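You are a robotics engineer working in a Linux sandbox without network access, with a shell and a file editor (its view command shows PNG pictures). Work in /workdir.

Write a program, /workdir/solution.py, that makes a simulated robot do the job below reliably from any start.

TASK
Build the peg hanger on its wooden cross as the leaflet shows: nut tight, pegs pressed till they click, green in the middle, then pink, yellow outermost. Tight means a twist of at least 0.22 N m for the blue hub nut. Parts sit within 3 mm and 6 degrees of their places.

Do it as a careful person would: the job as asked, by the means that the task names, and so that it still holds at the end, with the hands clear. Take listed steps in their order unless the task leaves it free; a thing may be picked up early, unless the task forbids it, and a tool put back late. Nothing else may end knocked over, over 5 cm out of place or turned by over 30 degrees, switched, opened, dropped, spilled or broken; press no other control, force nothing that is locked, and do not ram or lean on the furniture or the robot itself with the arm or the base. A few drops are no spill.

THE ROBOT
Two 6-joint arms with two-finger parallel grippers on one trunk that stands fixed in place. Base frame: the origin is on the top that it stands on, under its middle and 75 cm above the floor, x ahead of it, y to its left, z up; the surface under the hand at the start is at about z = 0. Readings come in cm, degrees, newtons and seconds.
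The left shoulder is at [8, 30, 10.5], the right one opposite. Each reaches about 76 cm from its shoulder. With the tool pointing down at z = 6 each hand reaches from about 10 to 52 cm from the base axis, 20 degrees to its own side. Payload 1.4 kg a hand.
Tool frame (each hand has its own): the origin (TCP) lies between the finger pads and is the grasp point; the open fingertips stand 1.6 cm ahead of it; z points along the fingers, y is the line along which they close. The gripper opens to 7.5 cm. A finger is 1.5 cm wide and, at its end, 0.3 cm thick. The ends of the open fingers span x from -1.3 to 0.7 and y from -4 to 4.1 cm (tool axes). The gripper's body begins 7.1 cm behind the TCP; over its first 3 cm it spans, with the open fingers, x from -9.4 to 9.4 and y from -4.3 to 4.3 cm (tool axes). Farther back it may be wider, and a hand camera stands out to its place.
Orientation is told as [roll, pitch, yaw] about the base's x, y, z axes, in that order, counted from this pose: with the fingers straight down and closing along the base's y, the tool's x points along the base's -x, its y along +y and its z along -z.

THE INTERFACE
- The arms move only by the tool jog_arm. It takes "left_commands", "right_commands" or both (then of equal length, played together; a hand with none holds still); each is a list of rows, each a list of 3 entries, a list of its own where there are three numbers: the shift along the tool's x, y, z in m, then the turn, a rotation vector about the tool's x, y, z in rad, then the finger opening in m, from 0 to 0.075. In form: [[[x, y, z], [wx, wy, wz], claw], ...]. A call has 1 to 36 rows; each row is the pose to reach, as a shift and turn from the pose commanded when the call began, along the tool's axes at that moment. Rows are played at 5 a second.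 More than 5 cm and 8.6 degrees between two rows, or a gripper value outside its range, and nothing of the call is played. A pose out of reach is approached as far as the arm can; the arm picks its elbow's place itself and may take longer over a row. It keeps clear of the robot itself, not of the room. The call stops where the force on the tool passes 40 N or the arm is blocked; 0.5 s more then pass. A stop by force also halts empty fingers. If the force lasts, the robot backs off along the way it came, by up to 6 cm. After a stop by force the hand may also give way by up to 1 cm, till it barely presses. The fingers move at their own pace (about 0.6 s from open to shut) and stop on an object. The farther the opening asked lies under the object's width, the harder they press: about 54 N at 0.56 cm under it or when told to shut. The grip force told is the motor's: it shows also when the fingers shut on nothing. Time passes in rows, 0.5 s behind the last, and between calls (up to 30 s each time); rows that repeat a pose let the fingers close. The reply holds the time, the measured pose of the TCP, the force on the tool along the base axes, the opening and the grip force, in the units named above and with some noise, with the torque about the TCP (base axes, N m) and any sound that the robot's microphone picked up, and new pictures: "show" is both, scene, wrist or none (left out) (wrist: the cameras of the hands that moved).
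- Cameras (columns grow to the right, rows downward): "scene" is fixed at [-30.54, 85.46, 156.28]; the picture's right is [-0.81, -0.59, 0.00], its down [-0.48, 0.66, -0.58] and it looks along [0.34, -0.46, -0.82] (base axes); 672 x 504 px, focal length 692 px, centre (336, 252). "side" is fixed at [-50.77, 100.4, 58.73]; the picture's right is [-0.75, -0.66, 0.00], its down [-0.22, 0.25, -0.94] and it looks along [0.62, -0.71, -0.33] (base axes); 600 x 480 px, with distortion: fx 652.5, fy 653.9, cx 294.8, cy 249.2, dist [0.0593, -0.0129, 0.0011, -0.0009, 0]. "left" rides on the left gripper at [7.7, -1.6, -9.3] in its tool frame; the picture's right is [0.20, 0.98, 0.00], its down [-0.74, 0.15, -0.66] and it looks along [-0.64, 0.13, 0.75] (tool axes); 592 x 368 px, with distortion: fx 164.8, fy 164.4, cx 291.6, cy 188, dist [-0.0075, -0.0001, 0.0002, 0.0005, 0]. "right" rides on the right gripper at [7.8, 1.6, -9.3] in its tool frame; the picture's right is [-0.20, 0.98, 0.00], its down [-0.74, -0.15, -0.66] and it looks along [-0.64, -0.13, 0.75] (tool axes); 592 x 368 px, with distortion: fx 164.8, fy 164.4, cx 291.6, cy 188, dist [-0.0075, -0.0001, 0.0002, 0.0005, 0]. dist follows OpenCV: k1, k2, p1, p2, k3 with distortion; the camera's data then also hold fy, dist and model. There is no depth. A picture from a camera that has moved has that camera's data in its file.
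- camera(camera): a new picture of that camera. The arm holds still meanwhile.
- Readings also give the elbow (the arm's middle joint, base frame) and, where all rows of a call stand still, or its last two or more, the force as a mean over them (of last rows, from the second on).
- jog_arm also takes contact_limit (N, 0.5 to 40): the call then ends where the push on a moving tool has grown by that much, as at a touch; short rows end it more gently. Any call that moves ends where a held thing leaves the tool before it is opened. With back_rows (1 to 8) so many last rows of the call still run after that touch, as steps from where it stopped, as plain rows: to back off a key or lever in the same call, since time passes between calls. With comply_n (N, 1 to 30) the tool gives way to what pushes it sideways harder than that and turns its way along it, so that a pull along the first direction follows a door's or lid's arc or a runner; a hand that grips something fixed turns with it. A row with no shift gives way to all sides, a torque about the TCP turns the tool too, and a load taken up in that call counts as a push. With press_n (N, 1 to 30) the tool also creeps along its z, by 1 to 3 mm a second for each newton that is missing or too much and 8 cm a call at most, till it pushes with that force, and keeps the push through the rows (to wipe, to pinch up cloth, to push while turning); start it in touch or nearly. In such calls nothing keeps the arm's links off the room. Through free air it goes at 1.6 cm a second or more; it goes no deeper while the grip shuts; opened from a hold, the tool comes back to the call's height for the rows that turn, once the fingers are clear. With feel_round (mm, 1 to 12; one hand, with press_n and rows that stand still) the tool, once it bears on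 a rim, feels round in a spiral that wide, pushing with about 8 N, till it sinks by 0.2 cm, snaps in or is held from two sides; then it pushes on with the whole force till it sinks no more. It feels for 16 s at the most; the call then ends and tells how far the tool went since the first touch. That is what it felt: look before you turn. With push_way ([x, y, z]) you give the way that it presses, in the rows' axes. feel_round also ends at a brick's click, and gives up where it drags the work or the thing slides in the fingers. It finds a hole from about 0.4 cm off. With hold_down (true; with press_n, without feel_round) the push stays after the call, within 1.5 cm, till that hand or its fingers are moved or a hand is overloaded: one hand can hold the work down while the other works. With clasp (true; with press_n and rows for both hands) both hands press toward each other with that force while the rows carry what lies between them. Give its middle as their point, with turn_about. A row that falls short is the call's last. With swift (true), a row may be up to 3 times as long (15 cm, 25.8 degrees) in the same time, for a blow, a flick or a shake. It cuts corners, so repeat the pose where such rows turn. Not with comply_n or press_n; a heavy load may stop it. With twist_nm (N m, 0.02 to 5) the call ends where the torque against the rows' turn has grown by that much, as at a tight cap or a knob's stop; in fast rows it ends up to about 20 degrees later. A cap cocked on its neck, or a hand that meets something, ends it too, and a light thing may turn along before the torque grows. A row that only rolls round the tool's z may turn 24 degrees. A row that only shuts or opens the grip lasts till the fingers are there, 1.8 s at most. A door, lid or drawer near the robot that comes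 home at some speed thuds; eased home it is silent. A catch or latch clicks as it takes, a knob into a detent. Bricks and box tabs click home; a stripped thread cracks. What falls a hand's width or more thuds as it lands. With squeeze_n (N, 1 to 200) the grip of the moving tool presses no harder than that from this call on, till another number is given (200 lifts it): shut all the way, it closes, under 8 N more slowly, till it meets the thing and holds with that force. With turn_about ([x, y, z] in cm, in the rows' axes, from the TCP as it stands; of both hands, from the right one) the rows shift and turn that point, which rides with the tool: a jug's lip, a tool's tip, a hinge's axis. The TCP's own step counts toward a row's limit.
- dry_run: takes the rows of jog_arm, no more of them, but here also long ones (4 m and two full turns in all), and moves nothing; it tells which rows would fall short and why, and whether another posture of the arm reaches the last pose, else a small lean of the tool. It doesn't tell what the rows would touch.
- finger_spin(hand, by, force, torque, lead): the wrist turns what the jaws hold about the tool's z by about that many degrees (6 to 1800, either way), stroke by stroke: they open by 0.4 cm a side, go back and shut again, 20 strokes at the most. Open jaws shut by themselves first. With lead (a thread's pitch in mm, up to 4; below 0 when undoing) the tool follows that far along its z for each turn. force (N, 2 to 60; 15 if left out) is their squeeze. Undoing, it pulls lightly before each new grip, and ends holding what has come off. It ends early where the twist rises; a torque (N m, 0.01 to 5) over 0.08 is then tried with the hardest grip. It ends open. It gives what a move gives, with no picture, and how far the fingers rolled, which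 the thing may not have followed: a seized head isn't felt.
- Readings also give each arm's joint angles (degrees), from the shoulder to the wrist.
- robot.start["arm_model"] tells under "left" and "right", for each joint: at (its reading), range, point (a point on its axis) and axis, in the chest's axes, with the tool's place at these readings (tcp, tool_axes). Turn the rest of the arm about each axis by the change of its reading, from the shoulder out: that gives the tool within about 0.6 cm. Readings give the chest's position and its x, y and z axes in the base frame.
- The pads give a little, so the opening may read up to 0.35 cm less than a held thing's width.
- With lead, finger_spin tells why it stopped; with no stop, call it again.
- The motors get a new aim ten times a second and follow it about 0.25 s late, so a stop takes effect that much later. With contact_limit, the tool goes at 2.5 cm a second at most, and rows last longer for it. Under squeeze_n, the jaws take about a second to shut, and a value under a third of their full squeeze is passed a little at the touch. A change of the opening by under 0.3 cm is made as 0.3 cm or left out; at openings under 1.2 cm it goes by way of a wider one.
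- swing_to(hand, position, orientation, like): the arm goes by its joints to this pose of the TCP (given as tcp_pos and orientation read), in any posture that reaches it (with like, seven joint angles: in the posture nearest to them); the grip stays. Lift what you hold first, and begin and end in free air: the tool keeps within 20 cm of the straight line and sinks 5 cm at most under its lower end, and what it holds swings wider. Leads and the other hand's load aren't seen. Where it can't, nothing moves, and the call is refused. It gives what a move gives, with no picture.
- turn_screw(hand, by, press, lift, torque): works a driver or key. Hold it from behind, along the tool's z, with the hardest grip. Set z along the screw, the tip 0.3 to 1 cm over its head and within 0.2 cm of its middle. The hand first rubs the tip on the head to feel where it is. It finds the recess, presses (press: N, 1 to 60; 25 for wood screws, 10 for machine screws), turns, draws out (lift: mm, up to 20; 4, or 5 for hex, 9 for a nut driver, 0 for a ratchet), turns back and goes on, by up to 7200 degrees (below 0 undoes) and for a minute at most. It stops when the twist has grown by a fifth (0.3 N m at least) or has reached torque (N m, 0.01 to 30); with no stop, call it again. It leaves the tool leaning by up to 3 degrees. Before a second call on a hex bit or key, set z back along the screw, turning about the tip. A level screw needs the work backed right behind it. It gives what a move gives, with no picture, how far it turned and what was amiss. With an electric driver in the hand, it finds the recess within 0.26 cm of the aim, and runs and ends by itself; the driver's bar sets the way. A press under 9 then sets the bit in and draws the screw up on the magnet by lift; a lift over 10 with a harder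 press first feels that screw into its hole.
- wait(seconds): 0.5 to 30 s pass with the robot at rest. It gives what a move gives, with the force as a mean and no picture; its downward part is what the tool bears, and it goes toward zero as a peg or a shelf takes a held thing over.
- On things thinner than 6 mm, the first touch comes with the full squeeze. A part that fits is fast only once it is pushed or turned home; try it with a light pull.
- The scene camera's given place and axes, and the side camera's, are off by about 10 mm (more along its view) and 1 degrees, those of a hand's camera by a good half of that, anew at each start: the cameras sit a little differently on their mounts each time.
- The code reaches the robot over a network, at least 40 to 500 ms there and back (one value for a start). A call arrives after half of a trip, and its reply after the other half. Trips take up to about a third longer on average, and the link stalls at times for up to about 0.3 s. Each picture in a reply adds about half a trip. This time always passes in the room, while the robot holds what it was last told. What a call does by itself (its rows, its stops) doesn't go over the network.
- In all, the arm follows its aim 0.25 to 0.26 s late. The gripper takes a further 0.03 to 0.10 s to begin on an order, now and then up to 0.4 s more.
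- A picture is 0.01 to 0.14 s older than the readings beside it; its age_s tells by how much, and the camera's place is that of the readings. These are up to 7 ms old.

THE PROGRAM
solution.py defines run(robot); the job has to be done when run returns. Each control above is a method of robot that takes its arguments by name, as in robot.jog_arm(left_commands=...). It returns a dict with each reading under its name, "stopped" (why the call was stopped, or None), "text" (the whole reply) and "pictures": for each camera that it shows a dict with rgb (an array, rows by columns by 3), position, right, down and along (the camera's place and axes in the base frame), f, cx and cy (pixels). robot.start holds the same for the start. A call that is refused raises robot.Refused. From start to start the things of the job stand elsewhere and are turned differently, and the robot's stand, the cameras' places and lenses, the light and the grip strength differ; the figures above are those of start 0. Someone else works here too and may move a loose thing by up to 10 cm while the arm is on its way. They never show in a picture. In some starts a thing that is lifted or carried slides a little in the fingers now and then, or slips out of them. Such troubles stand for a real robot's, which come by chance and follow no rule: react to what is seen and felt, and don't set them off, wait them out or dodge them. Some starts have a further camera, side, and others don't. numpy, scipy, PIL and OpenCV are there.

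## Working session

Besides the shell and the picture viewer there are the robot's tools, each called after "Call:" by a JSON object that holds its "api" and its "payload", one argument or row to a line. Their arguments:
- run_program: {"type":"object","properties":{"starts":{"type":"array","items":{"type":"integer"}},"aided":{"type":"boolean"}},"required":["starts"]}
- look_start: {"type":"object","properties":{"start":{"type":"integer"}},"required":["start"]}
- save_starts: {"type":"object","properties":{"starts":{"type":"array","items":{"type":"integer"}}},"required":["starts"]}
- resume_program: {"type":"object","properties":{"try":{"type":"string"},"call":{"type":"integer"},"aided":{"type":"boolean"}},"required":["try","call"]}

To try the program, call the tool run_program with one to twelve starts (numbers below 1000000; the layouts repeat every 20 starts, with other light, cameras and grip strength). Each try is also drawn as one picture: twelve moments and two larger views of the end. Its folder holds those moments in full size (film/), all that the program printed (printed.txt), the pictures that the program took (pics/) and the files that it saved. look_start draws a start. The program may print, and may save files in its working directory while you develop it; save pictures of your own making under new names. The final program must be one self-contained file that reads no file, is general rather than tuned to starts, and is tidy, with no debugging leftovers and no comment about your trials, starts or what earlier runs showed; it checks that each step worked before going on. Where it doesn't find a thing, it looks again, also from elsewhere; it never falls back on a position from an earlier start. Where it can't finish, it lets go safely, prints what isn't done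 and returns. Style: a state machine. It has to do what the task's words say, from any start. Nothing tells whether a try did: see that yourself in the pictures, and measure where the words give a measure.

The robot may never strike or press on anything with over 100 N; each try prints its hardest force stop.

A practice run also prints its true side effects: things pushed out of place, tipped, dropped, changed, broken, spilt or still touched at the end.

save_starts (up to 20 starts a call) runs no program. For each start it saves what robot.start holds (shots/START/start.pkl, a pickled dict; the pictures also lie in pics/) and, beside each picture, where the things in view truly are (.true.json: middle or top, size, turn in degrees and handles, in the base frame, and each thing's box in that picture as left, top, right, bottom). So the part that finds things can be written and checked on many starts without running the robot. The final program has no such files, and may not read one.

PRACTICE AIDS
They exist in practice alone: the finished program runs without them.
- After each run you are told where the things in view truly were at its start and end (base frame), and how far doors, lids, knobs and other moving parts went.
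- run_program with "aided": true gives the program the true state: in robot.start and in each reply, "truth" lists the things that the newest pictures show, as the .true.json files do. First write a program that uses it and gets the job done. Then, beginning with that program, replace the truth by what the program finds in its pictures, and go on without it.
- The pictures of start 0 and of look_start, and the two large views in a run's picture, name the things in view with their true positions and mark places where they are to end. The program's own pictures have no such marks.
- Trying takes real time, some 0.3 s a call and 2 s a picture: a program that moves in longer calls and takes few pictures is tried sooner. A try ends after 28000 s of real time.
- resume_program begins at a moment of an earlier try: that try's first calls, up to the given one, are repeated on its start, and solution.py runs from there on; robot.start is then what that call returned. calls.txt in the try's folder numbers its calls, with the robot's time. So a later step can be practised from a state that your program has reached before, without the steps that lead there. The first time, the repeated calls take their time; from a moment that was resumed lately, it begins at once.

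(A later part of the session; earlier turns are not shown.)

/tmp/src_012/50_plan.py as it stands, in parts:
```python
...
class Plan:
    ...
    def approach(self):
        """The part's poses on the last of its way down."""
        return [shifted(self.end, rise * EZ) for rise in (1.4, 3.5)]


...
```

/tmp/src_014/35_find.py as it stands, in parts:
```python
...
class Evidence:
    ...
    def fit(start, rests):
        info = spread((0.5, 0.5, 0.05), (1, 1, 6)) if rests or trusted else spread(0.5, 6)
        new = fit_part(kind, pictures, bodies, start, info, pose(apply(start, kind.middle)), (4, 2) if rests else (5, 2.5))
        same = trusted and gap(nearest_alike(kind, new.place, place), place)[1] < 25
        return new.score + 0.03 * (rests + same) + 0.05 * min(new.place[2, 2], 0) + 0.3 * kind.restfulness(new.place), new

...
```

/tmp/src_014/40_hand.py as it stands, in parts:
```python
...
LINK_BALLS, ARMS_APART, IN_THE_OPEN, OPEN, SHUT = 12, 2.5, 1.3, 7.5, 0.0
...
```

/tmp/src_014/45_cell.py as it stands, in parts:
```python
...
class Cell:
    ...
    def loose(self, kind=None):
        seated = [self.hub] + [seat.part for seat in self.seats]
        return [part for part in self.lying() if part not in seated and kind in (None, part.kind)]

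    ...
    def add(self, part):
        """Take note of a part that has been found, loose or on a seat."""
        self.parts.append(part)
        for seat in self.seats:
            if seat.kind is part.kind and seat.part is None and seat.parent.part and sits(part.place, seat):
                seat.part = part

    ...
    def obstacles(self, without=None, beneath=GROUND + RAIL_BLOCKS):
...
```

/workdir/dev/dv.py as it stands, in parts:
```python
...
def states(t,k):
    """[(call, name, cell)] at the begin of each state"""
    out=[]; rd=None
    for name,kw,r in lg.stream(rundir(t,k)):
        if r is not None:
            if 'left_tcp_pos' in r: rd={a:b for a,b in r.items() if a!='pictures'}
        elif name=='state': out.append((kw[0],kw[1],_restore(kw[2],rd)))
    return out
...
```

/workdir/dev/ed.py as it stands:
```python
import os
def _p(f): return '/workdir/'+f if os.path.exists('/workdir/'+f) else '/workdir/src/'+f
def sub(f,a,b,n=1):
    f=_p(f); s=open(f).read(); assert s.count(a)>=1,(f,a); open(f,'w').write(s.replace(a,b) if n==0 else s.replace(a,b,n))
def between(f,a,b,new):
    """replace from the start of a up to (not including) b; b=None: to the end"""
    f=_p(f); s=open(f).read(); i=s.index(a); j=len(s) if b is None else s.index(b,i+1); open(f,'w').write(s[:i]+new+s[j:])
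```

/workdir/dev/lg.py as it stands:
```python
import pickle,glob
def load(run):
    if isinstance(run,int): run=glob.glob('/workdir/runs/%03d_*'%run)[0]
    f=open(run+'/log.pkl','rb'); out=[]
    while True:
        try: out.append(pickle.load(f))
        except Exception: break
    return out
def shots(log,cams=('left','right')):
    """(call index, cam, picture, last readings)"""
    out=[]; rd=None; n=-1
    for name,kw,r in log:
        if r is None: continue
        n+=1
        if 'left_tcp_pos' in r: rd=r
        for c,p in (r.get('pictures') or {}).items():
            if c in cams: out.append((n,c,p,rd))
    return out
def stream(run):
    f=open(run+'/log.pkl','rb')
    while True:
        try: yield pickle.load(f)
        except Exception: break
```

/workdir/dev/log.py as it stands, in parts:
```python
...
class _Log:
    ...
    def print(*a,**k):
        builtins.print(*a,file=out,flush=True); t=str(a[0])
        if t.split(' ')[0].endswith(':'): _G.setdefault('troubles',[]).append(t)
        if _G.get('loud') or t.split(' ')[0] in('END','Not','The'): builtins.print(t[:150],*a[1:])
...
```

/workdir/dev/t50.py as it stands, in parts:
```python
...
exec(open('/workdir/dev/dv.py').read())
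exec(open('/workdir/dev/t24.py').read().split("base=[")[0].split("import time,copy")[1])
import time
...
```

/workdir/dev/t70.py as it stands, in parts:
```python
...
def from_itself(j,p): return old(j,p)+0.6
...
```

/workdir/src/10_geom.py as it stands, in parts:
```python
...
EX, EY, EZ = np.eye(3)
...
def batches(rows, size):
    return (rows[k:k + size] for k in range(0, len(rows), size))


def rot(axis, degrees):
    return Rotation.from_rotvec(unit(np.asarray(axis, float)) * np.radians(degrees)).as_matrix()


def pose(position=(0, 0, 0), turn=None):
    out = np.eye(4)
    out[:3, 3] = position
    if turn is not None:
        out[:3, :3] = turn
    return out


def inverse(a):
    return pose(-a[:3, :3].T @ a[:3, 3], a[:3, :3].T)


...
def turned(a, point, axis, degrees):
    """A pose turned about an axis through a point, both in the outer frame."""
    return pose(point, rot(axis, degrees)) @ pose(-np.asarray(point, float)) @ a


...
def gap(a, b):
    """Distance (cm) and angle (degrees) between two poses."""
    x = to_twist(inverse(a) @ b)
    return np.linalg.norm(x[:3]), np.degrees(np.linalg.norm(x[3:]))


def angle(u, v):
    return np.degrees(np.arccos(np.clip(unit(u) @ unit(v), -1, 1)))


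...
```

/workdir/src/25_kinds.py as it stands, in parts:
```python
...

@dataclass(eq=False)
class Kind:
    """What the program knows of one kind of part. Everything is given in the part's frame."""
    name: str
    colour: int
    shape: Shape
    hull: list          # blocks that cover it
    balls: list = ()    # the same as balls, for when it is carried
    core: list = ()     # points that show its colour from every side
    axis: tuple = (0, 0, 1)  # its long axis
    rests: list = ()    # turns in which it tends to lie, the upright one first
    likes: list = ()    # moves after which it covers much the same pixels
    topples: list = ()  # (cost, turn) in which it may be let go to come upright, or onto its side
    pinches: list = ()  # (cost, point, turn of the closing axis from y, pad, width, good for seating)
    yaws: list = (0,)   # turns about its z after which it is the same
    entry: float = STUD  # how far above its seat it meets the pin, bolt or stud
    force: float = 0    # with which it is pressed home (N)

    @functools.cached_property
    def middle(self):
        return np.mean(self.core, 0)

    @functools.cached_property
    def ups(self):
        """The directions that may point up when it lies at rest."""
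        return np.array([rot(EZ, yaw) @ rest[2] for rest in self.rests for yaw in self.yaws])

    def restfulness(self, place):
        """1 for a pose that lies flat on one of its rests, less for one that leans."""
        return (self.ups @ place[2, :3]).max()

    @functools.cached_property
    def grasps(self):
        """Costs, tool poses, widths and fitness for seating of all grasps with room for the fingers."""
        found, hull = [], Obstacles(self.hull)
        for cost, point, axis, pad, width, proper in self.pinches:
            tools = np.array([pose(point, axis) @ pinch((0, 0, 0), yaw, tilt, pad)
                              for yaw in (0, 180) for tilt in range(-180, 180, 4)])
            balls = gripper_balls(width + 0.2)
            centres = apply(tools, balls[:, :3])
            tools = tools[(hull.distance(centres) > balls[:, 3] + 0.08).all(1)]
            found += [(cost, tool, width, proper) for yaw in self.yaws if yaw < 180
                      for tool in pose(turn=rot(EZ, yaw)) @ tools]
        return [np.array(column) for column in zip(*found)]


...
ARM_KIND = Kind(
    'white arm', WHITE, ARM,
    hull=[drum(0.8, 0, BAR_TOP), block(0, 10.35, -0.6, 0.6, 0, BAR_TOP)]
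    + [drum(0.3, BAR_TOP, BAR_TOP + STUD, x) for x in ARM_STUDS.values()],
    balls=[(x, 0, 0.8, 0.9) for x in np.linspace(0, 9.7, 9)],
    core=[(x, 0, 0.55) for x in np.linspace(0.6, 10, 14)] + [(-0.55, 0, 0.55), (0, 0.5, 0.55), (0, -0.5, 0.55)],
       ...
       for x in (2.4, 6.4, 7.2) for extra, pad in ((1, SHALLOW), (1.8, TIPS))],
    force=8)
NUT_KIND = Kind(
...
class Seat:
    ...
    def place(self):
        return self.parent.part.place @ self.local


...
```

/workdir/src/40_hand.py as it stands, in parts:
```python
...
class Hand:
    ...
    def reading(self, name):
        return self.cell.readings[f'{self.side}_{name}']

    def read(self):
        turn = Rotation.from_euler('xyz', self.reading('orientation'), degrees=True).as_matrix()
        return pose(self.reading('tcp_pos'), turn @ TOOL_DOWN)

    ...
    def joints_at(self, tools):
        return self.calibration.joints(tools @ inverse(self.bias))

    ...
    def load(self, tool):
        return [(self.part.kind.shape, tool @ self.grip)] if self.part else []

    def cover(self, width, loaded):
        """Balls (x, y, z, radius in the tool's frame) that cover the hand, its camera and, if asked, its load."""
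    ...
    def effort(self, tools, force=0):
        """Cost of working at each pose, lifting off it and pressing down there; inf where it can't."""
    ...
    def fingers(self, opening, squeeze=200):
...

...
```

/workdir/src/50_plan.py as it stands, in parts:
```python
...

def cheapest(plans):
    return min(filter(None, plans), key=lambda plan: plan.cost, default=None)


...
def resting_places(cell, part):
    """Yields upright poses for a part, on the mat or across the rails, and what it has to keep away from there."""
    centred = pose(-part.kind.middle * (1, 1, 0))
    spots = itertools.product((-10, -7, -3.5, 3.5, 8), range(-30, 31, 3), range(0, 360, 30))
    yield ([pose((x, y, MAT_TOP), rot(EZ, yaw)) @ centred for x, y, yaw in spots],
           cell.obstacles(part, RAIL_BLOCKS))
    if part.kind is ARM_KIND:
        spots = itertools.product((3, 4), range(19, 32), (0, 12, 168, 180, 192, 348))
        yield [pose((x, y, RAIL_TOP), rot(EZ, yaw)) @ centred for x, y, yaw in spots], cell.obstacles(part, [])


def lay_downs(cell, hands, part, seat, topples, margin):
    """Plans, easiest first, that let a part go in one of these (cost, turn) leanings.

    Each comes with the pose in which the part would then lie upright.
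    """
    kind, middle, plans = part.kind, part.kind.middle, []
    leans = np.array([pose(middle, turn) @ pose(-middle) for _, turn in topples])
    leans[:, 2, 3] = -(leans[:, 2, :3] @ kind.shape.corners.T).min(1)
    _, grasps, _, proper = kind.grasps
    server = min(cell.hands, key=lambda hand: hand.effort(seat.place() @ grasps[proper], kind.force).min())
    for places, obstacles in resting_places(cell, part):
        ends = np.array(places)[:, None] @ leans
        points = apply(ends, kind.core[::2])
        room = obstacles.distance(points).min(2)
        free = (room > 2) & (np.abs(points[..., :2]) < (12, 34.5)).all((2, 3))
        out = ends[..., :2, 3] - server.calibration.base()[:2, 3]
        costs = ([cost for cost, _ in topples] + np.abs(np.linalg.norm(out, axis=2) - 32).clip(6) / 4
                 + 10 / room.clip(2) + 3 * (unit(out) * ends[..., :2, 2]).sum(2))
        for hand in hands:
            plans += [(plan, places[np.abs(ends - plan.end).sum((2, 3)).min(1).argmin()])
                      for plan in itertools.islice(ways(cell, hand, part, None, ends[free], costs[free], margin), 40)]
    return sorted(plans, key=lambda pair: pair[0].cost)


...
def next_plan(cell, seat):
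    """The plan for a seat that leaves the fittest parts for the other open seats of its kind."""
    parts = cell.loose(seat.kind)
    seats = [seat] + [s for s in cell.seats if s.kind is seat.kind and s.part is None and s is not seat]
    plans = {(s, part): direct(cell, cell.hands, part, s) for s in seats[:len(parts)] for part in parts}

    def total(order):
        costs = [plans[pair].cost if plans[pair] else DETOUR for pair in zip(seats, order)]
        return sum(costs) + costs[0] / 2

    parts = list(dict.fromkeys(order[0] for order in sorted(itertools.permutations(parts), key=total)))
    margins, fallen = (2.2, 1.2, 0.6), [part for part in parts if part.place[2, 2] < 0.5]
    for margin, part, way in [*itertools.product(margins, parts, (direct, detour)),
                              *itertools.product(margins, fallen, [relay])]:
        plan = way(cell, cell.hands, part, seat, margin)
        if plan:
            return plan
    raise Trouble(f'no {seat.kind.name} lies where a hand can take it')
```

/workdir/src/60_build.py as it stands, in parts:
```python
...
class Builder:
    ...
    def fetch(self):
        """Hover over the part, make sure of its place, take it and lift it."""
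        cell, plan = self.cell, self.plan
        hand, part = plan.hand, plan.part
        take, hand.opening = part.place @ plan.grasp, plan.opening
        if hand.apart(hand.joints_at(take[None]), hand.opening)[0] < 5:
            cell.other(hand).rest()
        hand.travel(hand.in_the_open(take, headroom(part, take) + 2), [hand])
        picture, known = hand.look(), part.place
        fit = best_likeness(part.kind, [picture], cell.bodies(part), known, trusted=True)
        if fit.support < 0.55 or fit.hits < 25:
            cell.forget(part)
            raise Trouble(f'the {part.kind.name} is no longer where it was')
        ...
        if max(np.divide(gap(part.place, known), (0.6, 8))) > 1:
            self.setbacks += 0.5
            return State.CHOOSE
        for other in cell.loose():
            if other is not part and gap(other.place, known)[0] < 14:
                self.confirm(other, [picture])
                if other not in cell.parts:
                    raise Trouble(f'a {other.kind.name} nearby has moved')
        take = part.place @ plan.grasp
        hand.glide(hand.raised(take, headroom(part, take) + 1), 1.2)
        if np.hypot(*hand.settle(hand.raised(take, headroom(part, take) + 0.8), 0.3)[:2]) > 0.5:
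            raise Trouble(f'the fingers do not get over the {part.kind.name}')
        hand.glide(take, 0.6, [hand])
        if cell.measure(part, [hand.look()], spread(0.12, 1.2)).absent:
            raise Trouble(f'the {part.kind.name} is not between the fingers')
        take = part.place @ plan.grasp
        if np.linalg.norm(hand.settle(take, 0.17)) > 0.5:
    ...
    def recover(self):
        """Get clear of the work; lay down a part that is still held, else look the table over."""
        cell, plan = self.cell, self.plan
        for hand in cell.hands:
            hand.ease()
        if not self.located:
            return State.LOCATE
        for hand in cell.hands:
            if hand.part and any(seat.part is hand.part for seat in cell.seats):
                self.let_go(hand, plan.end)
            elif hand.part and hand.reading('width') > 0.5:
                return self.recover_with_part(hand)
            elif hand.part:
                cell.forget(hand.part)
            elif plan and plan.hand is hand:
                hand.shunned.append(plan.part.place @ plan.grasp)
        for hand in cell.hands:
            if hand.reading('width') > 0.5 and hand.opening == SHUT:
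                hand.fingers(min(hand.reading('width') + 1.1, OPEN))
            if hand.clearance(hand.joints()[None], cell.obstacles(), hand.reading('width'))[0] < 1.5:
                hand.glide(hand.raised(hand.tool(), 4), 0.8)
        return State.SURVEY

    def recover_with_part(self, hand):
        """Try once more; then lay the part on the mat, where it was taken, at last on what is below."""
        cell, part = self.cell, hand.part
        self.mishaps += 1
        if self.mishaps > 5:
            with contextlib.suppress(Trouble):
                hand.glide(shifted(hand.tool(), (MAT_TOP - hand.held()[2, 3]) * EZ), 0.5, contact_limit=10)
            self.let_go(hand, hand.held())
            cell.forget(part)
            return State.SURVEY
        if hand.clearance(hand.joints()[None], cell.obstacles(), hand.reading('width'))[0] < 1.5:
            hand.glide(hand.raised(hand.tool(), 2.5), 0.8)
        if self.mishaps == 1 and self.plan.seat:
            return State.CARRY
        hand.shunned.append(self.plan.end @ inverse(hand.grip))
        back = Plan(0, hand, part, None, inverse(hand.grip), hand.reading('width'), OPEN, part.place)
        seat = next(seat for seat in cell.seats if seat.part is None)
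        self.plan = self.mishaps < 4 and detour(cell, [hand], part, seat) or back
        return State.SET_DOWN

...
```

View /workdir/shots/4/pics/000_scene.png

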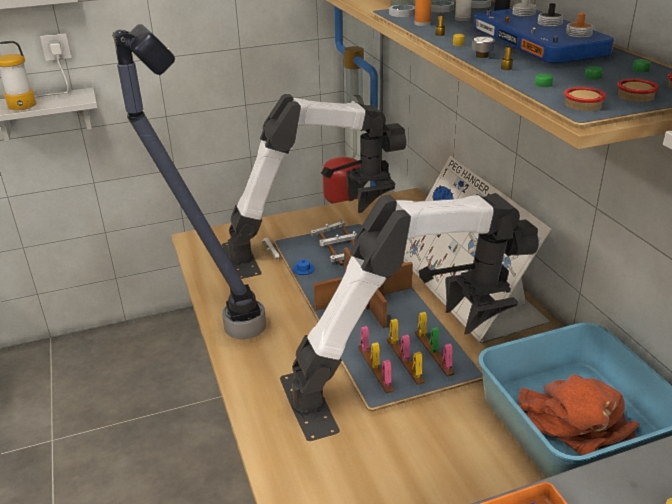

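```bash
cd /workdir; python - <<'E'
import json
d=json.load(open('shots/4/pics/000_scene.true.json'))
d=d if isinstance(d,list) else d.get('things',d)
for t in d: print({k:v for k,v in t.items() if k!='box'})
E
cat src/15_models.py; cat dev/dv.py dev/t24.py
```

```text
{'name': 'white hanger arm', 'centre': [33.2, 17.0, 2.7], 'size': [11.1, 1.6, 2.0], 'yaw': 0.0, 'tilt': 0, 'foot_top_z': [1.7, 3.7]}
{'name': 'white hanger arm', 'centre': [14.5, 31.1, 0.7], 'size': [11.1, 1.6, 2.0], 'yaw': 92.0, 'tilt': 90, 'foot_top_z': [-0.2, 1.6]}
{'name': 'white hanger arm', 'centre': [33.2, 26.0, 2.7], 'size': [11.1, 1.6, 2.0], 'yaw': 0.0, 'tilt': 0, 'foot_top_z': [1.7, 3.7]}
{'name': 'white hanger arm', 'centre': [33.0, 34.5, 1.8], 'size': [11.1, 1.6, 2.0], 'yaw': 12.0, 'tilt': 0, 'foot_top_z': [0.8, 2.8]}
{'name': 'blue hub nut', 'centre': [20.1, 17.3, 2.3], 'size': [5.8, 5.8, 3.0], 'yaw': 55.0, 'tilt': 0, 'foot_top_z': [0.8, 3.8]}
{'name': 'green hanger peg', 'centre': [36.5, -26.0, 4.5], 'size': [2.1, 1.3, 6.2], 'yaw': -90.0, 'tilt': 0, 'foot_top_z': [1.4, 7.6]}
{'name': 'pink hanger peg', 'centre': [22.5, -20.0, 4.5], 'size': [2.1, 1.3, 6.2], 'yaw': -90.0, 'tilt': 0, 'foot_top_z': [1.4, 7.6]}
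{'name': 'pink hanger peg', 'centre': [22.5, -32.0, 4.5], 'size': [2.1, 1.3, 6.2], 'yaw': -90.0, 'tilt': 0, 'foot_top_z': [1.4, 7.6]}
{'name': 'pink hanger peg', 'centre': [29.5, -26.0, 4.5], 'size': [2.1, 1.3, 6.2], 'yaw': -90.0, 'tilt': 0, 'foot_top_z': [1.4, 7.6]}
{'name': 'pink hanger peg', 'centre': [36.5, -32.0, 4.5], 'size': [2.1, 1.3, 6.2], 'yaw': -90.0, 'tilt': 0, 'foot_top_z': [1.4, 7.6]}
{'name': 'yellow hanger peg', 'centre': [22.5, -26.0, 4.5], 'size': [2.1, 1.3, 6.2], 'yaw': -90.0, 'tilt': 0, 'foot_top_z': [1.4, 7.6]}
{'name': 'yellow hanger peg', 'centre': [29.5, -20.0, 4.5], 'size': [2.1, 1.3, 6.2], 'yaw': -90.0, 'tilt': 0, 'foot_top_z': [1.4, 7.6]}
{'name': 'yellow hanger peg', 'centre': [29.5, -32.0, 4.5], 'size': [2.1, 1.3, 6.2], 'yaw': -90.0, 'tilt': 0, 'foot_top_z': [1.4, 7.6]}
{'name': 'yellow hanger peg', 'centre': [36.5, -20.0, 4.5], 'size': [2.1, 1.3, 6.2], 'yaw': -90.0, 'tilt': 0, 'foot_top_z': [1.4, 7.6]}
{'name': 'pale blue wash basin', 'centre': [53.0, -53.7, 5.0], 'size': [30.0, 29.0, 10.0], 'yaw': -90.0, 'tilt': 0, 'foot_top_z': [0.0, 10.0]}
{'name': 'small orange t-shirt', 'centre': [52.9, -54.6, 3.6], 'corners': [[41.9, -52.6, 1.0], [60.2, -64.3, 0.8], [63.3, -54.8, 1.5], [47.9, -43.2, 1.6]], 'top_z': 11.2, 'own_corners': [[61.5, -53.2, 0.6], [53.7, -55.0, 0.5], [48.1, -44.7, 0.5], [58.6, -62.0, 0.5]], 'lies_open': 0.21, 'neck': [43.9, -51.8, 0.6]}
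# ---------------------------------------------------------------------------
# The kit and its surroundings. The board's frame is the program's world:
# origin on the table under the hub, x toward the leaflet, z up.
# ---------------------------------------------------------------------------
MAT_TOP, RAIL_TOP, HUB_TOP, BOLT_TOP, PIN_RADIUS, STUD = 0.8, 1.7, 8.3, 10.6, 2.4, 0.9
BAR_WIDTH, BAR_TOP, ARM_STUDS = 1.2, 1.1, {PINK: 4.4, YELLOW: 9.4}
NUT_WIDTH, FLANGE_WIDTH, NUT_TOP, PITCH = 3.4, 5.8, 2.1, 0.2
PEG_THICKNESS, PEG_HEAD_WIDTH = 1.3, 1.55
QUARTERS = [pose(turn=rot(EZ, 90 * k)) for k in range(4)]
ON_EDGE = pose(turn=rot(EX, 90))

RACKS = [(x - 0.87, x + 0.87, -32.97, -17.03, MAT_TOP, 1.38) for x in (-7.5, -0.5, 6.5)]
RAILS = [(x - 0.36, x + 0.36, 16.04, 33.47, MAT_TOP, RAIL_TOP) for x in (0, 7)]
FIN, POST = (4.7, 12.77, -0.47, 0.47, MAT_TOP, 8.27), (3.2, 4.67, -1.16, 1.16, MAT_TOP, 7.8)
LUGS = [(3.5, 4.4, y, y + 0.3, HUB_TOP, 8.9) for y in (-1.05, 0.75)]
BOARD = Shape([prism(rounded(-13.09, 13.09, -35.6, 35.6, 1.0), 0.76, 0.77, MAT)]
              + [moved(box(*size, WOOD), q) for q in QUARTERS for size in (FIN, POST)]
              + [box(*size, WOOD) for size in RACKS + RAILS], 0.3)
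BASIN = (8, 38, -68.5, -37.2, 0, 11)
ROOM = Shape([box(-28, 38, -58, 48, -1, 0, TABLE, False), box(*BASIN, OTHER, False)])
LEAFLET_LEAN = pose(turn=rot(EY, 30.4))
LEAFLET_FACE = Shape([moved(box(0, 0.3, -21, 21, 0, 30, WHITE), LEAFLET_LEAN)], 0.4)

GROUND = [block(-60, 60, -90, 90, -5, 0), block(-13.5, 13.5, -36, 36, -1, MAT_TOP)]
RAIL_BLOCKS = [block(*size) for size in RAILS]
FURNITURE = ([block(38, 60, -90, 90, 0, 90), block(*BASIN), drum(4.7, 0, HUB_TOP)]
             + [block(*size, q) for q in QUARTERS for size in [FIN] + LUGS] + [block(*size) for size in RACKS])
MAST = [drum(6.5, 0, 12), block(-40, 2.5, -3, 3, 0, 90)]  # in the robot's frame

# An arm's frame lies under its eye, x along the bar; nut and peg stand on their origins.
HUB = Shape([cylinder(4.6, 7.93, 8.31, BLUE, n=36), cylinder(0.65, HUB_TOP, 10.58, BLUE, n=8)]
            + [moved(box(*size, BLUE, False), q) for q in QUARTERS for size in LUGS], 0.2)
ARM = Shape([cylinder(0.78, 0.04, 1.13, WHITE, n=16),
             prism(np.vstack([[(0, 0.58), (0, -0.58)], arc(9.75, 0, 0.58, -90, 180, 7)]), 0.04, 1.08, WHITE)]
            + [cylinder(0.29, 1.08, 1.97, WHITE, x, 8) for x in ARM_STUDS.values()], 0.12)
NUT = Shape([cylinder(2.9, 0.04, 0.34, BLUE, n=28), cylinder(1.66, 0.34, 2.05, BLUE, n=20),
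             cylinder(0.28, 2.05, 2.99, BLUE, n=8)], 0.15)
PEG_OUTLINES = [[(-0.34, 6.21), (-0.77, 4.82), (-0.63, 3.62), (0.63, 3.62), (0.77, 4.82), (0.34, 6.21)]] + [
    [(side * 0.63, 3.62), (side * 1.08, 1.34), (side * 0.85, 1.31), (0, 3.62)] for side in (1, -1)]
PEGS = {c: Shape([cylinder(0.6, 0.01, 1.27, c), box(-0.12, 0.12, -0.3, 0.3, 1.27, 3.3, c, False)]
                 + [moved(prism(outline, -0.63, 0.63, c), ON_EDGE) for outline in PEG_OUTLINES], 0.12)
        for c in (GREEN, PINK, YELLOW)}

# Cross-sections of a finger in the tool's frame: z, x from and to, y from and to beyond the pad.
FINGER = np.array([(1.6, -0.48, 0.7, 0, 0.2), (0.7, -1.38, 0.7, 0, 0.4), (-0.5, -2.31, 0.7, 0.02, 0.54),
                   (-3.0, -4.59, 0.75, 0.19, 1.45), (-5.0, -6.19, 0.8, 0.28, 2.27),
                   (-6.1, -7.0, 0.8, 0.35, 2.35)])
LINKS = [Shape([solid]) for solid in (
    cylinder(3.9, -11, 0, OTHER, traced=False),
    moved(prism(rounded(-3.1, 3.1, -3.1, 30, 3), -3.6, 3.6, OTHER, False), ON_EDGE),
    box(-10, 4, -4, 4, -4, 28, OTHER, False), box(-4, 4, -4, 4, -4, 11, OTHER, False))]


@functools.lru_cache(32)
def gripper_shape(width):
    solids = [box(-9, 0.8, -5.2, 5.2, -20, -5.9, DARK, False)]
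    for side in (1, -1):
        rings = [[(x, side * (width / 2 + y), z) for x, y in ((x0, y0), (x1, y0), (x1, y1), (x0, y1))]
                 for z, x0, x1, y0, y1 in FINGER]
        solids += [loft(rings[k], rings[k + 1], DARK, k < 4) for k in range(5)]
    return Shape(solids, 0.1)


@functools.lru_cache(32)
def gripper_balls(width):
    """Balls (x, y, z, radius in the tool's frame) that cover fingers, body and wrist."""
    balls = []
    for z in (1.5, 0.9, 0.2, -0.6, -1.5, -2.5, -3.7, -5.0):
        x0, x1, y0, y1 = (np.interp(-z, -FINGER[:, 0], FINGER[:, k]) for k in range(1, 5))
        r = (y1 - y0) / 2
        for x in np.linspace(x0 + r, x1 - r, 2 + int((x1 - x0) / (0.7 + 2 * r))):
            balls += [(x, side * (width / 2 + y0 + r), z, r) for side in (1, -1)]
    reach = max(3.4, width / 2 + 1.2)
    balls += [(x, y, -7.6, 1.9) for x in np.linspace(-7.8, -0.7, 4) for y in np.linspace(-reach, reach, 4)]
    return np.array(balls + [(-CRANK, 0, z, 3.8) for z in (-11.0, -14.0, -17.0)])
import glob,sys,pickle,json,os
sys.path.insert(0,'/workdir/dev'); sys.path.insert(0,'/workdir')
for _f in sorted(glob.glob(os.environ.get('SRC','/workdir/src')+'/*.py')):
    exec(compile(open(_f).read(),_f,'exec'))
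import lg
np.set_printoptions(precision=2,suppress=True,linewidth=170)
def draw(pic,bodies,which=None,k=2,reach=0,gain=1.3,box=None):
    im=cv2.resize((pic.rgb[...,::-1]*gain).clip(0,255).astype(np.uint8),None,fx=k,fy=k,interpolation=cv2.INTER_CUBIC)
    for i in (range(len(bodies)) if which is None else which):
        ids,px,n,a,b=pic.outline(bodies,i,2)
        for p in px: cv2.circle(im,tuple(int(round(((v+.5)*k-.5)*8)) for v in p),5,(0,0,255),-1,cv2.LINE_AA,3)
        if reach:
            ids,px,n,w=pic.match(bodies,i,reach)
            for p in px[w>0]: cv2.circle(im,tuple(int(round(((v+.5)*k-.5)*8)) for v in p),6,(0,255,0),-1,cv2.LINE_AA,3)
    if box: im=im[int(box[1]*k):int(box[3]*k),int(box[0]*k):int(box[2]*k)]
    return np.ascontiguousarray(im[::-1,::-1]) if pic.size[1]==368 else im
def sheet(ims,cols,path='/workdir/v/a.png'):
    h=max(i.shape[0] for i in ims); w=max(i.shape[1] for i in ims)
    ims=[cv2.copyMakeBorder(i,0,h-i.shape[0],0,w-i.shape[1],0) for i in ims]
    while len(ims)%cols: ims.append(ims[0]*0)
    cv2.imwrite(path,np.vstack([np.hstack(ims[i:i+cols]) for i in range(0,len(ims),cols)]))
def tool_read(rd,side):
    return pose(rd[side+'_tcp_pos'],Rotation.from_euler('xyz',rd[side+'_orientation'],degrees=True).as_matrix()@TOOL_DOWN)
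exec(open('/workdir/dev/log.py').read())
HUBS={0:(35,4),1:(30,9),2:(30,4),3:(35,9),4:(30,-1),5:(35,9),6:(30,-6),7:(35,-1),8:(35,4),9:(30,14),10:(35,4),11:(35,4),12:(35,14),13:(35,14),14:(30,4),15:(30,-6),16:(35,4),17:(35,4),18:(30,-1),19:(35,4)}
def rundir(t,k): return glob.glob('/workdir/runs/%03d_start%d'%(t,k))[0]
def looks(t,k,lo=0,hi=1e9,keep=None):
    """[(call, cell, hand, picture)] of a logged run"""
    out=[]; raw={}; rd=None; truth=None
    for name,kw,r in lg.stream(rundir(t,k)):
        if r is not None:
            if 'left_tcp_pos' in r: rd=r
            raw.update(r.get('pictures') or {}); truth=r.get('truth') or truth
        elif name=='look' and lo<=kw[0]<=hi and (keep is None or keep(kw[0])):
            n,side,P,bal,located,st=kw; cell=_restore(st,{a:b for a,b in rd.items() if a!='pictures'}); cell.truth=truth
            h=cell.hands[side=='right']; p=Picture(raw[side],bal); p.pose=P; p.located=located; p.hands=h.bodies()+cell.other(h).bodies(); p.raw=raw[side]
            out.append((n,cell,h,p))
    return out
def states(t,k):
    """[(call, name, cell)] at the begin of each state"""
    out=[]; rd=None
    for name,kw,r in lg.stream(rundir(t,k)):
        if r is not None:
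            if 'left_tcp_pos' in r: rd={a:b for a,b in r.items() if a!='pictures'}
        elif name=='state': out.append((kw[0],kw[1],_restore(kw[2],rd)))
    return out
def allbodies(cell): return cell.bodies()+[b for h in cell.hands for b in h.bodies()+h.load(h.tool())]
def true_parts(k):
    """true start poses (tilt axis unknown) as (kind, place, tilt)"""
    seen={}
    for f in glob.glob(f'/workdir/shots/{k%20}/pics/000_*.true.json'):
        for x in json.load(open(f))['things']:
            if 'size' in x: seen[(x['name'],tuple(np.round(x['centre'])))]=x
    out=[]
    for x in seen.values():
        c=np.array(x['centre'])-(*HUBS[k%20],0); n=x['name']
        if 'arm' in n: out.append((ARM_KIND,pose(c,rot(EZ,x['yaw'])@rot(EX,90*(x['tilt']>60)))@pose((-4.75,0,-1)),x['tilt']))
        elif 'nut' in n: out.append((NUT_KIND,pose(c-(0,0,1.5)),x['tilt']))
    for (x,y),c in zip(itertools.product((-7.5,-.5,6.5),(-31,-25,-19)),(PINK,YELLOW)*3+(PINK,GREEN,YELLOW)): out.append((PEG_KINDS[c],pose((x,y,1.4),rot(EZ,-90)),0))
    return out
def crop(pic,bodies,which,points,k=5,reach=3,pad=12,gain=1.2):
    px=pic.pixels(points); lo=np.maximum(px.min(0)-pad,0); hi=np.minimum(px.max(0)+pad,pic.size)
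    if (hi-lo).min()<10: return np.zeros((10,10,3),np.uint8)
    return draw(pic,bodies,which,k,reach,gain,(*lo,*hi))
"""t24.py LAYOUTS: plan a whole build with ideal moves"""
exec(open('/workdir/dev/dv.py').read())
import time,copy
def setq(h,q):
    T=h.shoulder@chain(q)[-1]; rd=h.cell.readings
    rd[h.side+'_tcp_pos']=T[:3,3]; rd[h.side+'_joint angles']=_told(q,h.side); rd[h.side+'_orientation']=Rotation.from_matrix(T[:3,:3]@TOOL_DOWN).as_euler('xyz',degrees=True); rd[h.side+'_width']=h.opening if not h.part else 1.3
def fake_play(h,path,show=(),**o):
    if np.isnan(path).any(): raise NoWay('nan')
    setq(h,path[-1]); h.command=h.read(); EV.append(h.side[0].upper() if np.abs(path[-1]-h.home).max()<1 else h.side[0])
Hand.play=fake_play
base=[s for s in states(11,0) if s[1]=='choose'][0][2]
for k in map(int,sys.argv[1:]):
    cell=_restore(_dump(base),dict(base.readings)); t0=time.time()
    cell.parts=[cell.hub]+[Part(kind,P) for kind,P,t in true_parts(k)]; cell.hub.place=pose()
    for p in cell.parts[1:]:
        if p.kind in(ARM_KIND,NUT_KIND): p.place=settled(p.kind,shifted(p.place,0.5*EZ),cell.bodies(p))
    for h in cell.hands:
        h.calibration.origin=pose((-HUBS[k][0],-HUBS[k][1],0))@h.shoulder; h.calibration.state=np.zeros(24); h.bias=np.eye(4); setq(h,h.home)
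    b=Builder.__new__(Builder); b.cell=cell; out=[]
    for seat in cell.seats:
        for _ in range(4):
            EV=[]
            try:
                b.plan=plan=next_plan(cell,seat); hand,part=plan.hand,plan.part
                take,hand.opening=part.place@plan.grasp,plan.opening
                if hand.apart(hand.joints_at(take[None]), hand.opening)[0] < 1: cell.other(hand).rest()
                hand.travel(hand.in_the_open(take,headroom(part,take)+2))
                hand.part,hand.grip=part,inverse(plan.grasp); hand.opening=SHUT; setq(hand,hand.joints_at(hand.raised(take,3.5)))
                b.bring(); o=cell.other(hand); d=plan.end[:3,3]-(o.tool()@o.mount)[:3,3]
                part.place=plan.end if plan.end[2,2]>.99 else settled(part.kind,plan.end@pose(turn=plan.end[:3,:3].T@rot(EZ,heading(plan.end[:,0]))),cell.bodies()); plan.seat or print('   ',part.kind.name,hand.side,tw(plan.end),'lean %.0f'%angle((plan.end@plan.grasp)[:3,2],-EZ),hand.joints_at(plan.end@plan.grasp)); hand.part=None; hand.opening=plan.width+1.1
                put=plan.end@plan.grasp; setq(hand,hand.joints_at(hand.raised(put,max(headroom(part,put)+1.5,3))))
                out.append('%s%s%.1f/%s/%d'%(part.kind.name[0],'' if plan.seat else 'D',plan.cost,''.join(EV),np.linalg.norm(d)))
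                if plan.seat: seat.part=part; break
            except Trouble as e:
                out.append('!!'+str(e)); 
                for h in cell.hands: h.part=None; setq(h,h.home)
        if seat.part is None: print([(p.place.round(2)) for p in cell.loose(seat.kind)]); pickle.dump((_dump(cell),cell.readings),open('/tmp/st.pkl','wb')); break
    print(k,HUBS[k],' '.join(out),'%.0fs'%(time.time()-t0),flush=True)
```

```bash
cd /workdir; cp -r src /tmp/src_pre018; cat > /tmp/e.py <<'E'
exec(open('/workdir/dev/ed.py').read())
between('50_plan.py','@dataclass\nclass Plan:','def cheapest(','''@dataclass
class Plan:
    """A way to move a part: onto its seat or, without a seat, to a better place on the mat."""
    cost: float
    hand: Hand
    part: Part
    seat: Seat
    grasp: np.ndarray     # the tool's pose in the part's frame while it holds the part
    approach: np.ndarray  # the same before the fingers shut and square the part
    width: float
    opening: float
    end: np.ndarray       # the part's pose when it is let go

    def take(self):
        return self.part.place @ self.approach


@functools.lru_cache(None)
def takings(cell, hand, part, seating, margin):
    """Costs, grasps, approaches, widths and free space of the ways in which a hand can take a lying part."""
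    costs, grasps, approaches, widths, proper = part.kind.grasps
    tools, spares, around = part.place @ approaches, np.zeros(len(costs)), cell.obstacles()
    costs = np.where(proper | (not seating), costs + hand.effort(tools), np.inf)
    for width in np.unique(widths[np.isfinite(costs)]):
        some = np.isfinite(costs) & (widths == width)
        spares[some] = hand.spare(tools[some], around, width + margin)
    return [column[spares > 0] for column in (costs, grasps, approaches, widths, spares)]


def ways(cell, hand, part, seat, ends, end_costs, margin=2.2):
    """Yields the plans by which this hand can bring a part to one of these poses, easiest first."""
    if hand.part is part:
        held = 0, inverse(hand.grip), inverse(hand.grip), hand.reading('width'), np.inf
        costs, grasps, approaches, widths, spares = (np.array([value]) for value in held)
    else:
        costs, grasps, approaches, widths, spares = takings(cell, hand, part, seat is not None, margin)
    pairs = np.argwhere(ends[:, 2, :3] @ grasps[:, :3, 2].T < -0.47)
    end, grasp = np.random.default_rng(0).permutation(pairs)[:20000].T
    costs = costs[grasp] + end_costs[end] + hand.effort(ends[end] @ grasps[grasp], part.kind.force if seat else 0)
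    order, beside = np.argsort(costs)[:np.isfinite(costs).sum()], cell.obstacles(part)
    for some in itertools.islice(batches(order, 30), 200):
        plans = []
        for width in np.unique(widths[grasp[some]]):
            same = some[widths[grasp[some]] == width]
            room = hand.spare(ends[end[same]] @ grasps[grasp[same]], beside, width + 0.8).clip(max=spares[grasp[same]])
            plans += [Plan(costs[k] + 4 * max(0, 1 - spare) ** 2, hand, part, seat, grasps[grasp[k]],
                           approaches[grasp[k]], width, min(width + margin, OPEN), ends[end[k]])
                      for k, spare in zip(same, room) if spare > 0]
        yield from sorted(plans, key=lambda plan: plan.cost)


''')
sub('50_plan.py',"    _, grasps, _, proper = kind.grasps\n","    _, grasps, _, _, proper = kind.grasps\n")
sub('50_plan.py',"    parts = cell.loose(seat.kind)\n    seats","    takings.cache_clear()\n    parts = cell.loose(seat.kind)\n    seats")
sub('25_kinds.py',"    yaws: list = (0,)   # turns","    skews: list = (0,)  # turns about its long axis by which the fingers may come askew\n    yaws: list = (0,)   # turns")
sub('25_kinds.py','"""Costs, tool poses, widths and fitness for seating of all grasps with room for the fingers."""','"""Costs, tool poses (shut, still open), widths and fitness for seating of the grasps that the fingers fit."""')
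sub('25_kinds.py','''            found += [(cost, tool, width, proper) for yaw in self.yaws if yaw < 180
                      for tool in pose(turn=rot(EZ, yaw)) @ tools]
''','''            found += [(cost + abs(skew) / 3, tool, turned(tool, point, self.axis, skew), width, proper)
                      for yaw in self.yaws if yaw < 180 for skew in self.skews
                      for tool in pose(turn=rot(EZ, yaw)) @ tools]
''')
sub('25_kinds.py',"    force=8)","    skews=(0, 10, -10), force=8)")
sub('60_build.py',"take, hand.opening = part.place @ plan.grasp, plan.opening","take, hand.opening = plan.take(), plan.opening")
s=open('/workdir/src/60_build.py').read()
s=s.replace("take = part.place @ plan.grasp","take = plan.take()").replace("hand.shunned.append(plan.part.place @ plan.grasp)","hand.shunned.append(plan.take())")
s=s.replace("""        back = Plan(0, hand, part, None, inverse(hand.grip), hand.reading('width'), OPEN, part.place)
""","""        grasp = inverse(hand.grip)
        back = Plan(0, hand, part, None, grasp, grasp, hand.reading('width'), OPEN, part.place)
""")
open('/workdir/src/60_build.py','w').write(s)
s=open('/workdir/dev/t24.py').read().replace("take,hand.opening=part.place@plan.grasp,plan.opening","take,hand.opening=plan.take(),plan.opening; SK='S' if gap(plan.grasp,plan.approach)[1]>1 else ''").replace("'' if plan.seat else 'D',","SK+('' if plan.seat else 'D'),")
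open('/workdir/dev/t24.py','w').write(s)
E
python /tmp/e.py; grep -n "Plan(\|plan.grasp\|\.grasps" src/*.py dev/log.py dev/mock.py | cut -c1-170
cat > dev/t69.py <<'E'
exec(open('/workdir/dev/dv.py').read())
import time
S=states(14,64); cell=[s for s in S if s[1]=='choose'][-1][2]; part=cell.loose(ARM_KIND)[0]
h=cell.hands[0]; h.shunned=[]; seat=next(s for s in cell.seats if s.part is None)
topples=[(c,t) for c,t in ARM_KIND.topples if t[2,2]>0.5]
for margin in (2.2,1.2):
  seen=set(); t0=time.time()
  for p,up in lay_downs(cell,[h],part,seat,topples,margin):
    key=tuple(p.approach[:3].round(2).ravel())
    if key in seen: continue
    seen.add(key); take=p.take(); q=h.joints_at(take[None]); c=h.cover(p.opening,False)
    if len(seen)<10: print(margin,'%.1f'%p.cost,q[0].round(0),'d %.1f sp %.1f'%((from_itself(q,c[:,:3])-c[:,3]).min(),h.spare(take[None],cell.obstacles(),p.opening)[0]),p.grasp[:3,3].round(1),'end',p.end[:3,3].round(0),'roll %.0f'%angle(p.end[:3,2],EZ),'eff %.1f'%h.effort((p.end@p.grasp)[None])[0])
  print(time.time()-t0)
t0=time.time(); p=next_plan(cell,seat); print(p.cost,p.opening,p.hand.side,gap(p.grasp,p.approach),time.time()-t0)
E
export OMP_NUM_THREADS=1; timeout 400 python dev/t69.py
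```

```text
src/50_plan.py:27:    costs, grasps, approaches, widths, proper = part.kind.grasps
src/50_plan.py:52:            plans += [Plan(costs[k] + 4 * max(0, 1 - spare) ** 2, hand, part, seat, grasps[grasp[k]],
src/50_plan.py:88:    _, grasps, _, _, proper = kind.grasps
src/60_build.py:170:        hand.part, hand.grip = part, from_twist(slide * (1, 0, 1, 0, 1, 0)) @ inverse(plan.grasp)
src/60_build.py:435:        back = Plan(0, hand, part, None, grasp, grasp, hand.reading('width'), OPEN, part.place)
0.84432053565979
0.8697295188903809
12.521512611532858 2.3 left (np.float64(0.2381558078496492), np.float64(10.000000000000005)) 3.2353341579437256
```

```bash
cd /workdir; cat > dev/t69.py <<'E'
exec(open('/workdir/dev/dv.py').read())
import time
S=states(14,64); cell=[s for s in S if s[1]=='choose'][-1][2]; part=cell.loose(ARM_KIND)[0]
h=cell.hands[0]; h.shunned=[]; seat=next(s for s in cell.seats if s.part is None)
print(part.place.round(2))
p=next_plan(cell,seat); print(p.cost,p.opening,p.hand.side,p.end.round(2),p.approach.round(2))
for m in (2.2,1.2,0.6):
    c,g,a,w,sp=takings(cell,h,part,False,m); print(m,len(c))
    for k in np.argsort(-sp)[:8]:
        take=part.place@a[k]; q=h.joints_at(take[None]); cv=h.cover(w[k]+m,False)
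        print('  c %.1f sp %.2f d %.1f'%(c[k],sp[k],(from_itself(q,cv[:,:3])-cv[:,3]).min()),q[0].round(0),g[k][:3,3].round(1),'skew %.0f lean %.0f'%(gap(g[k],a[k])[1],angle(take[:3,2],-EZ)))
E
export OMP_NUM_THREADS=1; timeout 400 python dev/t69.py
```

```text
[[ -0.04  -0.    -1.   -14.33]
 [  1.    -0.01  -0.04  27.37]
 [ -0.01  -1.     0.     0.84]
 [  0.     0.     0.     1.  ]]
12.521512611532858 2.3 left [[-0.   -0.   -1.    4.05]
 [ 1.   -0.01  0.    7.67]
 [-0.01 -1.    0.    1.58]
 [ 0.    0.    0.    1.  ]] [[-0.96  0.   -0.28  7.7 ]
 [-0.27 -0.17  0.95 -1.35]
 [-0.05  0.98  0.17  0.31]
 [ 0.    0.    0.    1.  ]]
2.2 0
1.2 8
  c 6.3 sp 0.75 d 0.8 [ 49.  -8. 144.  63.  -3. -46.] [ 7.7 -1.4  0.6] skew 10 lean 20
  c 6.4 sp 0.59 d 0.7 [ 52.  -4. 143.  64.  -5. -43.] [ 7.8 -1.3  0.6] skew 10 lean 23
  c 6.2 sp 0.45 d 0.5 [ 46. -12. 145.  63.  -1. -48.] [ 7.6 -1.4  0.6] skew 10 lean 16
  c 6.1 sp 0.31 d 0.3 [ 47.  -9. 145.  64.  -4. -47.] [ 6.9 -1.4  0.6] skew 10 lean 20
  c 6.2 sp 0.26 d 0.6 [ 50.  -6. 144.  64.  -5. -44.] [ 7.  -1.3  0.6] skew 10 lean 23
  c 6.3 sp 0.15 d 0.2 [ 53.  -2. 143.  64.  -7. -42.] [ 7.1 -1.3  0.6] skew 10 lean 27
  c 6.1 sp 0.10 d 0.1 [ 43. -15. 146.  63.   1. -52.] [ 7.5 -1.4  0.6] skew 10 lean 13
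  c 6.4 sp 0.01 d 0.0 [ 55.   2. 142.  65.  -8. -39.] [ 7.2 -1.2  0.6] skew 10 lean 30
0.6 8
  c 6.3 sp 0.54 d 0.8 [ 49.  -8. 144.  63.  -3. -46.] [ 7.7 -1.4  0.6] skew 10 lean 20
  c 6.2 sp 0.45 d 0.5 [ 46. -12. 145.  63.  -1. -48.] [ 7.6 -1.4  0.6] skew 10 lean 16
  c 6.4 sp 0.45 d 0.7 [ 52.  -4. 143.  64.  -5. -43.] [ 7.8 -1.3  0.6] skew 10 lean 23
  c 6.2 sp 0.45 d 0.6 [ 50.  -6. 144.  64.  -5. -44.] [ 7.  -1.3  0.6] skew 10 lean 23
  c 6.1 sp 0.31 d 0.3 [ 47.  -9. 145.  64.  -4. -47.] [ 6.9 -1.4  0.6] skew 10 lean 20
  c 6.3 sp 0.20 d 0.2 [ 53.  -2. 143.  64.  -7. -42.] [ 7.1 -1.3  0.6] skew 10 lean 27
  c 6.1 sp 0.10 d 0.1 [ 43. -15. 146.  63.   1. -52.] [ 7.5 -1.4  0.6] skew 10 lean 13
  c 6.4 sp 0.01 d 0.0 [ 55.   2. 142.  65.  -8. -39.] [ 7.2 -1.2  0.6] skew 10 lean 30
```

```bash
cd /workdir; sed -i 's/spots = itertools.product((3, 4), range(19, 32)/spots = itertools.product((2.2, 3, 4, 4.8), range(19, 32)/' src/50_plan.py; export OMP_NUM_THREADS=1; timeout 400 python dev/t69.py | head -12; (timeout 570 python dev/t24.py 4 15 1 0 14 > /tmp/a1.txt 2>&1 &  timeout 570 python dev/t24.py 2 3 5 6 7 > /tmp/a2.txt 2>&1; wait); cut -c1-400 /tmp/a1.txt /tmp/a2.txt
```

```text
[[ -0.04  -0.    -1.   -14.33]
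 [  1.    -0.01  -0.04  27.37]
 [ -0.01  -1.     0.     0.84]
 [  0.     0.     0.     1.  ]]
24.88806858314339 2.3 left [[ 0.98  0.17  0.12 -2.1 ]
 [-0.21  0.79  0.57 31.58]
 [ 0.   -0.59  0.81  2.13]
 [ 0.    0.    0.    1.  ]] [[-0.98  0.   -0.21  7.6 ]
 [-0.2  -0.17  0.96 -1.38]
 [-0.04  0.98  0.17  0.31]
 [ 0.    0.    0.    1.  ]]
2.2 0
    white arm left [ 0.47 19.    1.66] [0. 0. 0.] lean 0 [-20.41  18.73 103.69  57.58   0.   -20.41]
    white arm left [-2.1  18.42  2.13] [35.9  3.8 11.6] lean 56 [  5.36  33.35 102.69  61.98 -53.55  10.7 ]
4 (30, -1) w1.4/llr/25 wD3.9/llr/30 w4.5/Lrrl/21 w1.5/lRlr/25 wSD20.4/llr/20 w1.8/Rllr/23 b1.3/lRlr/20 g1.7/rLrl/25 p1.9/rrl/25 p1.9/rrl/25 p1.2/rrl/25 p1.4/rLrl/25 y3.0/rrl/21 y3.1/Rllr/22 y1.0/rrl/29 y1.0/rLrl/21 40s
    white arm left [-2.1  20.42  2.13] [35.9  3.8 11.6] lean 54 [  0.82  13.37 129.84  21.86 -52.53 -18.58]
15 (30, -6) w2.1/rrl/24 w1.8/lRlr/25 w2.3/Lrrl/21 wD11.7/llr/22 w1.3/Rllr/23 b1.4/lRlr/24 g7.0/Rllr/21 p1.5/rLrl/25 p1.5/rrl/25 p1.1/rrl/29 p1.1/rrl/25 y1.9/rrl/25 y2.0/rLrl/25 y0.9/rrl/29 y1.0/rLrl/25 45s
1 (30, 9) w0.8/llr/25 w0.8/llr/24 w3.0/lRlr/25 w1.0/llr/23 b0.9/lRlr/20 g2.9/Rllr/21 p1.4/Rllr/25 p2.6/Rllr/21 p1.6/rrl/25 p2.0/rLrl/21 y2.3/Rllr/25 y2.3/Rllr/25 y1.3/rrl/25 y2.1/rLrl/21 31s
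0 (35, 4) w1.5/llr/25 w3.4/llr/21 w3.5/lRlr/27 w1.0/llr/24 b1.3/llr/24 g2.3/rLrl/21 p2.0/Rllr/21 p3.1/rLrl/21 p1.7/rrl/25 p2.0/rLrl/25 y5.3/rLrl/21 y2.8/Rllr/25 y1.5/rrl/25 y1.4/rLrl/21 34s
14 (30, 4) w1.4/llr/25 w0.7/llr/25 w2.0/lRlr/27 wS9.7/llr/23 b1.0/llr/20 g1.9/rLrl/25 p1.8/Rllr/25 p2.3/rLrl/21 p1.4/rrl/25 p1.4/rLrl/21 y3.9/rrl/21 y2.5/Rllr/25 y1.2/rrl/25 y1.3/rLrl/21 28s
2 (30, 4) w1.1/llr/25 w0.9/llr/25 w1.4/lRlr/27 w1.0/llr/23 b0.9/llr/20 g2.8/rLrl/21 p1.8/Rllr/25 p2.3/rLrl/21 p1.4/rrl/25 p1.4/rLrl/21 y4.1/rrl/21 y2.5/Rllr/25 y1.2/rrl/25 y1.3/rLrl/21 39s
3 (35, 9) w1.6/llr/18 w0.9/llr/24 w2.2/lRlr/27 w0.9/llr/23 b1.1/lRlr/20 g3.2/rLrl/21 p1.6/Rllr/25 p3.0/Rllr/21 p1.9/rrl/25 p2.4/rLrl/21 y3.7/Rllr/25 y3.3/Rllr/25 y1.7/rrl/25 y1.9/rLrl/21 28s
5 (35, 9) w1.1/llr/22 w1.1/llr/21 w1.1/lRlr/27 w2.0/llr/24 b1.0/llr/20 g2.7/rLrl/21 p1.6/Rllr/25 p3.0/Rllr/21 p1.9/rrl/25 p2.4/rLrl/21 y3.5/Rllr/25 y3.3/Rllr/25 y1.7/rrl/25 y1.9/rLrl/21 28s
6 (30, -6) w2.2/llr/25 w2.1/Lrrl/23 w2.7/Lrrl/21 w1.9/lRlr/23 b1.7/lRlr/21 g7.0/Rllr/21 p1.5/rLrl/25 p1.5/rrl/25 p1.1/rrl/29 p1.1/rrl/25 y1.9/rrl/25 y2.0/rLrl/25 y0.9/rrl/29 y1.0/rLrl/25 38s
7 (35, -1) w2.8/llr/25 w1.0/llr/24 w3.0/llr/23 w6.8/llr/20 b1.4/lRlr/20 g2.7/rLrl/21 p2.3/rrl/21 p2.3/rLrl/21 p1.5/rrl/25 p1.5/rLrl/21 y4.1/rrl/21 y3.5/Rllr/22 y1.3/rrl/25 y1.3/rLrl/25 31s
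```

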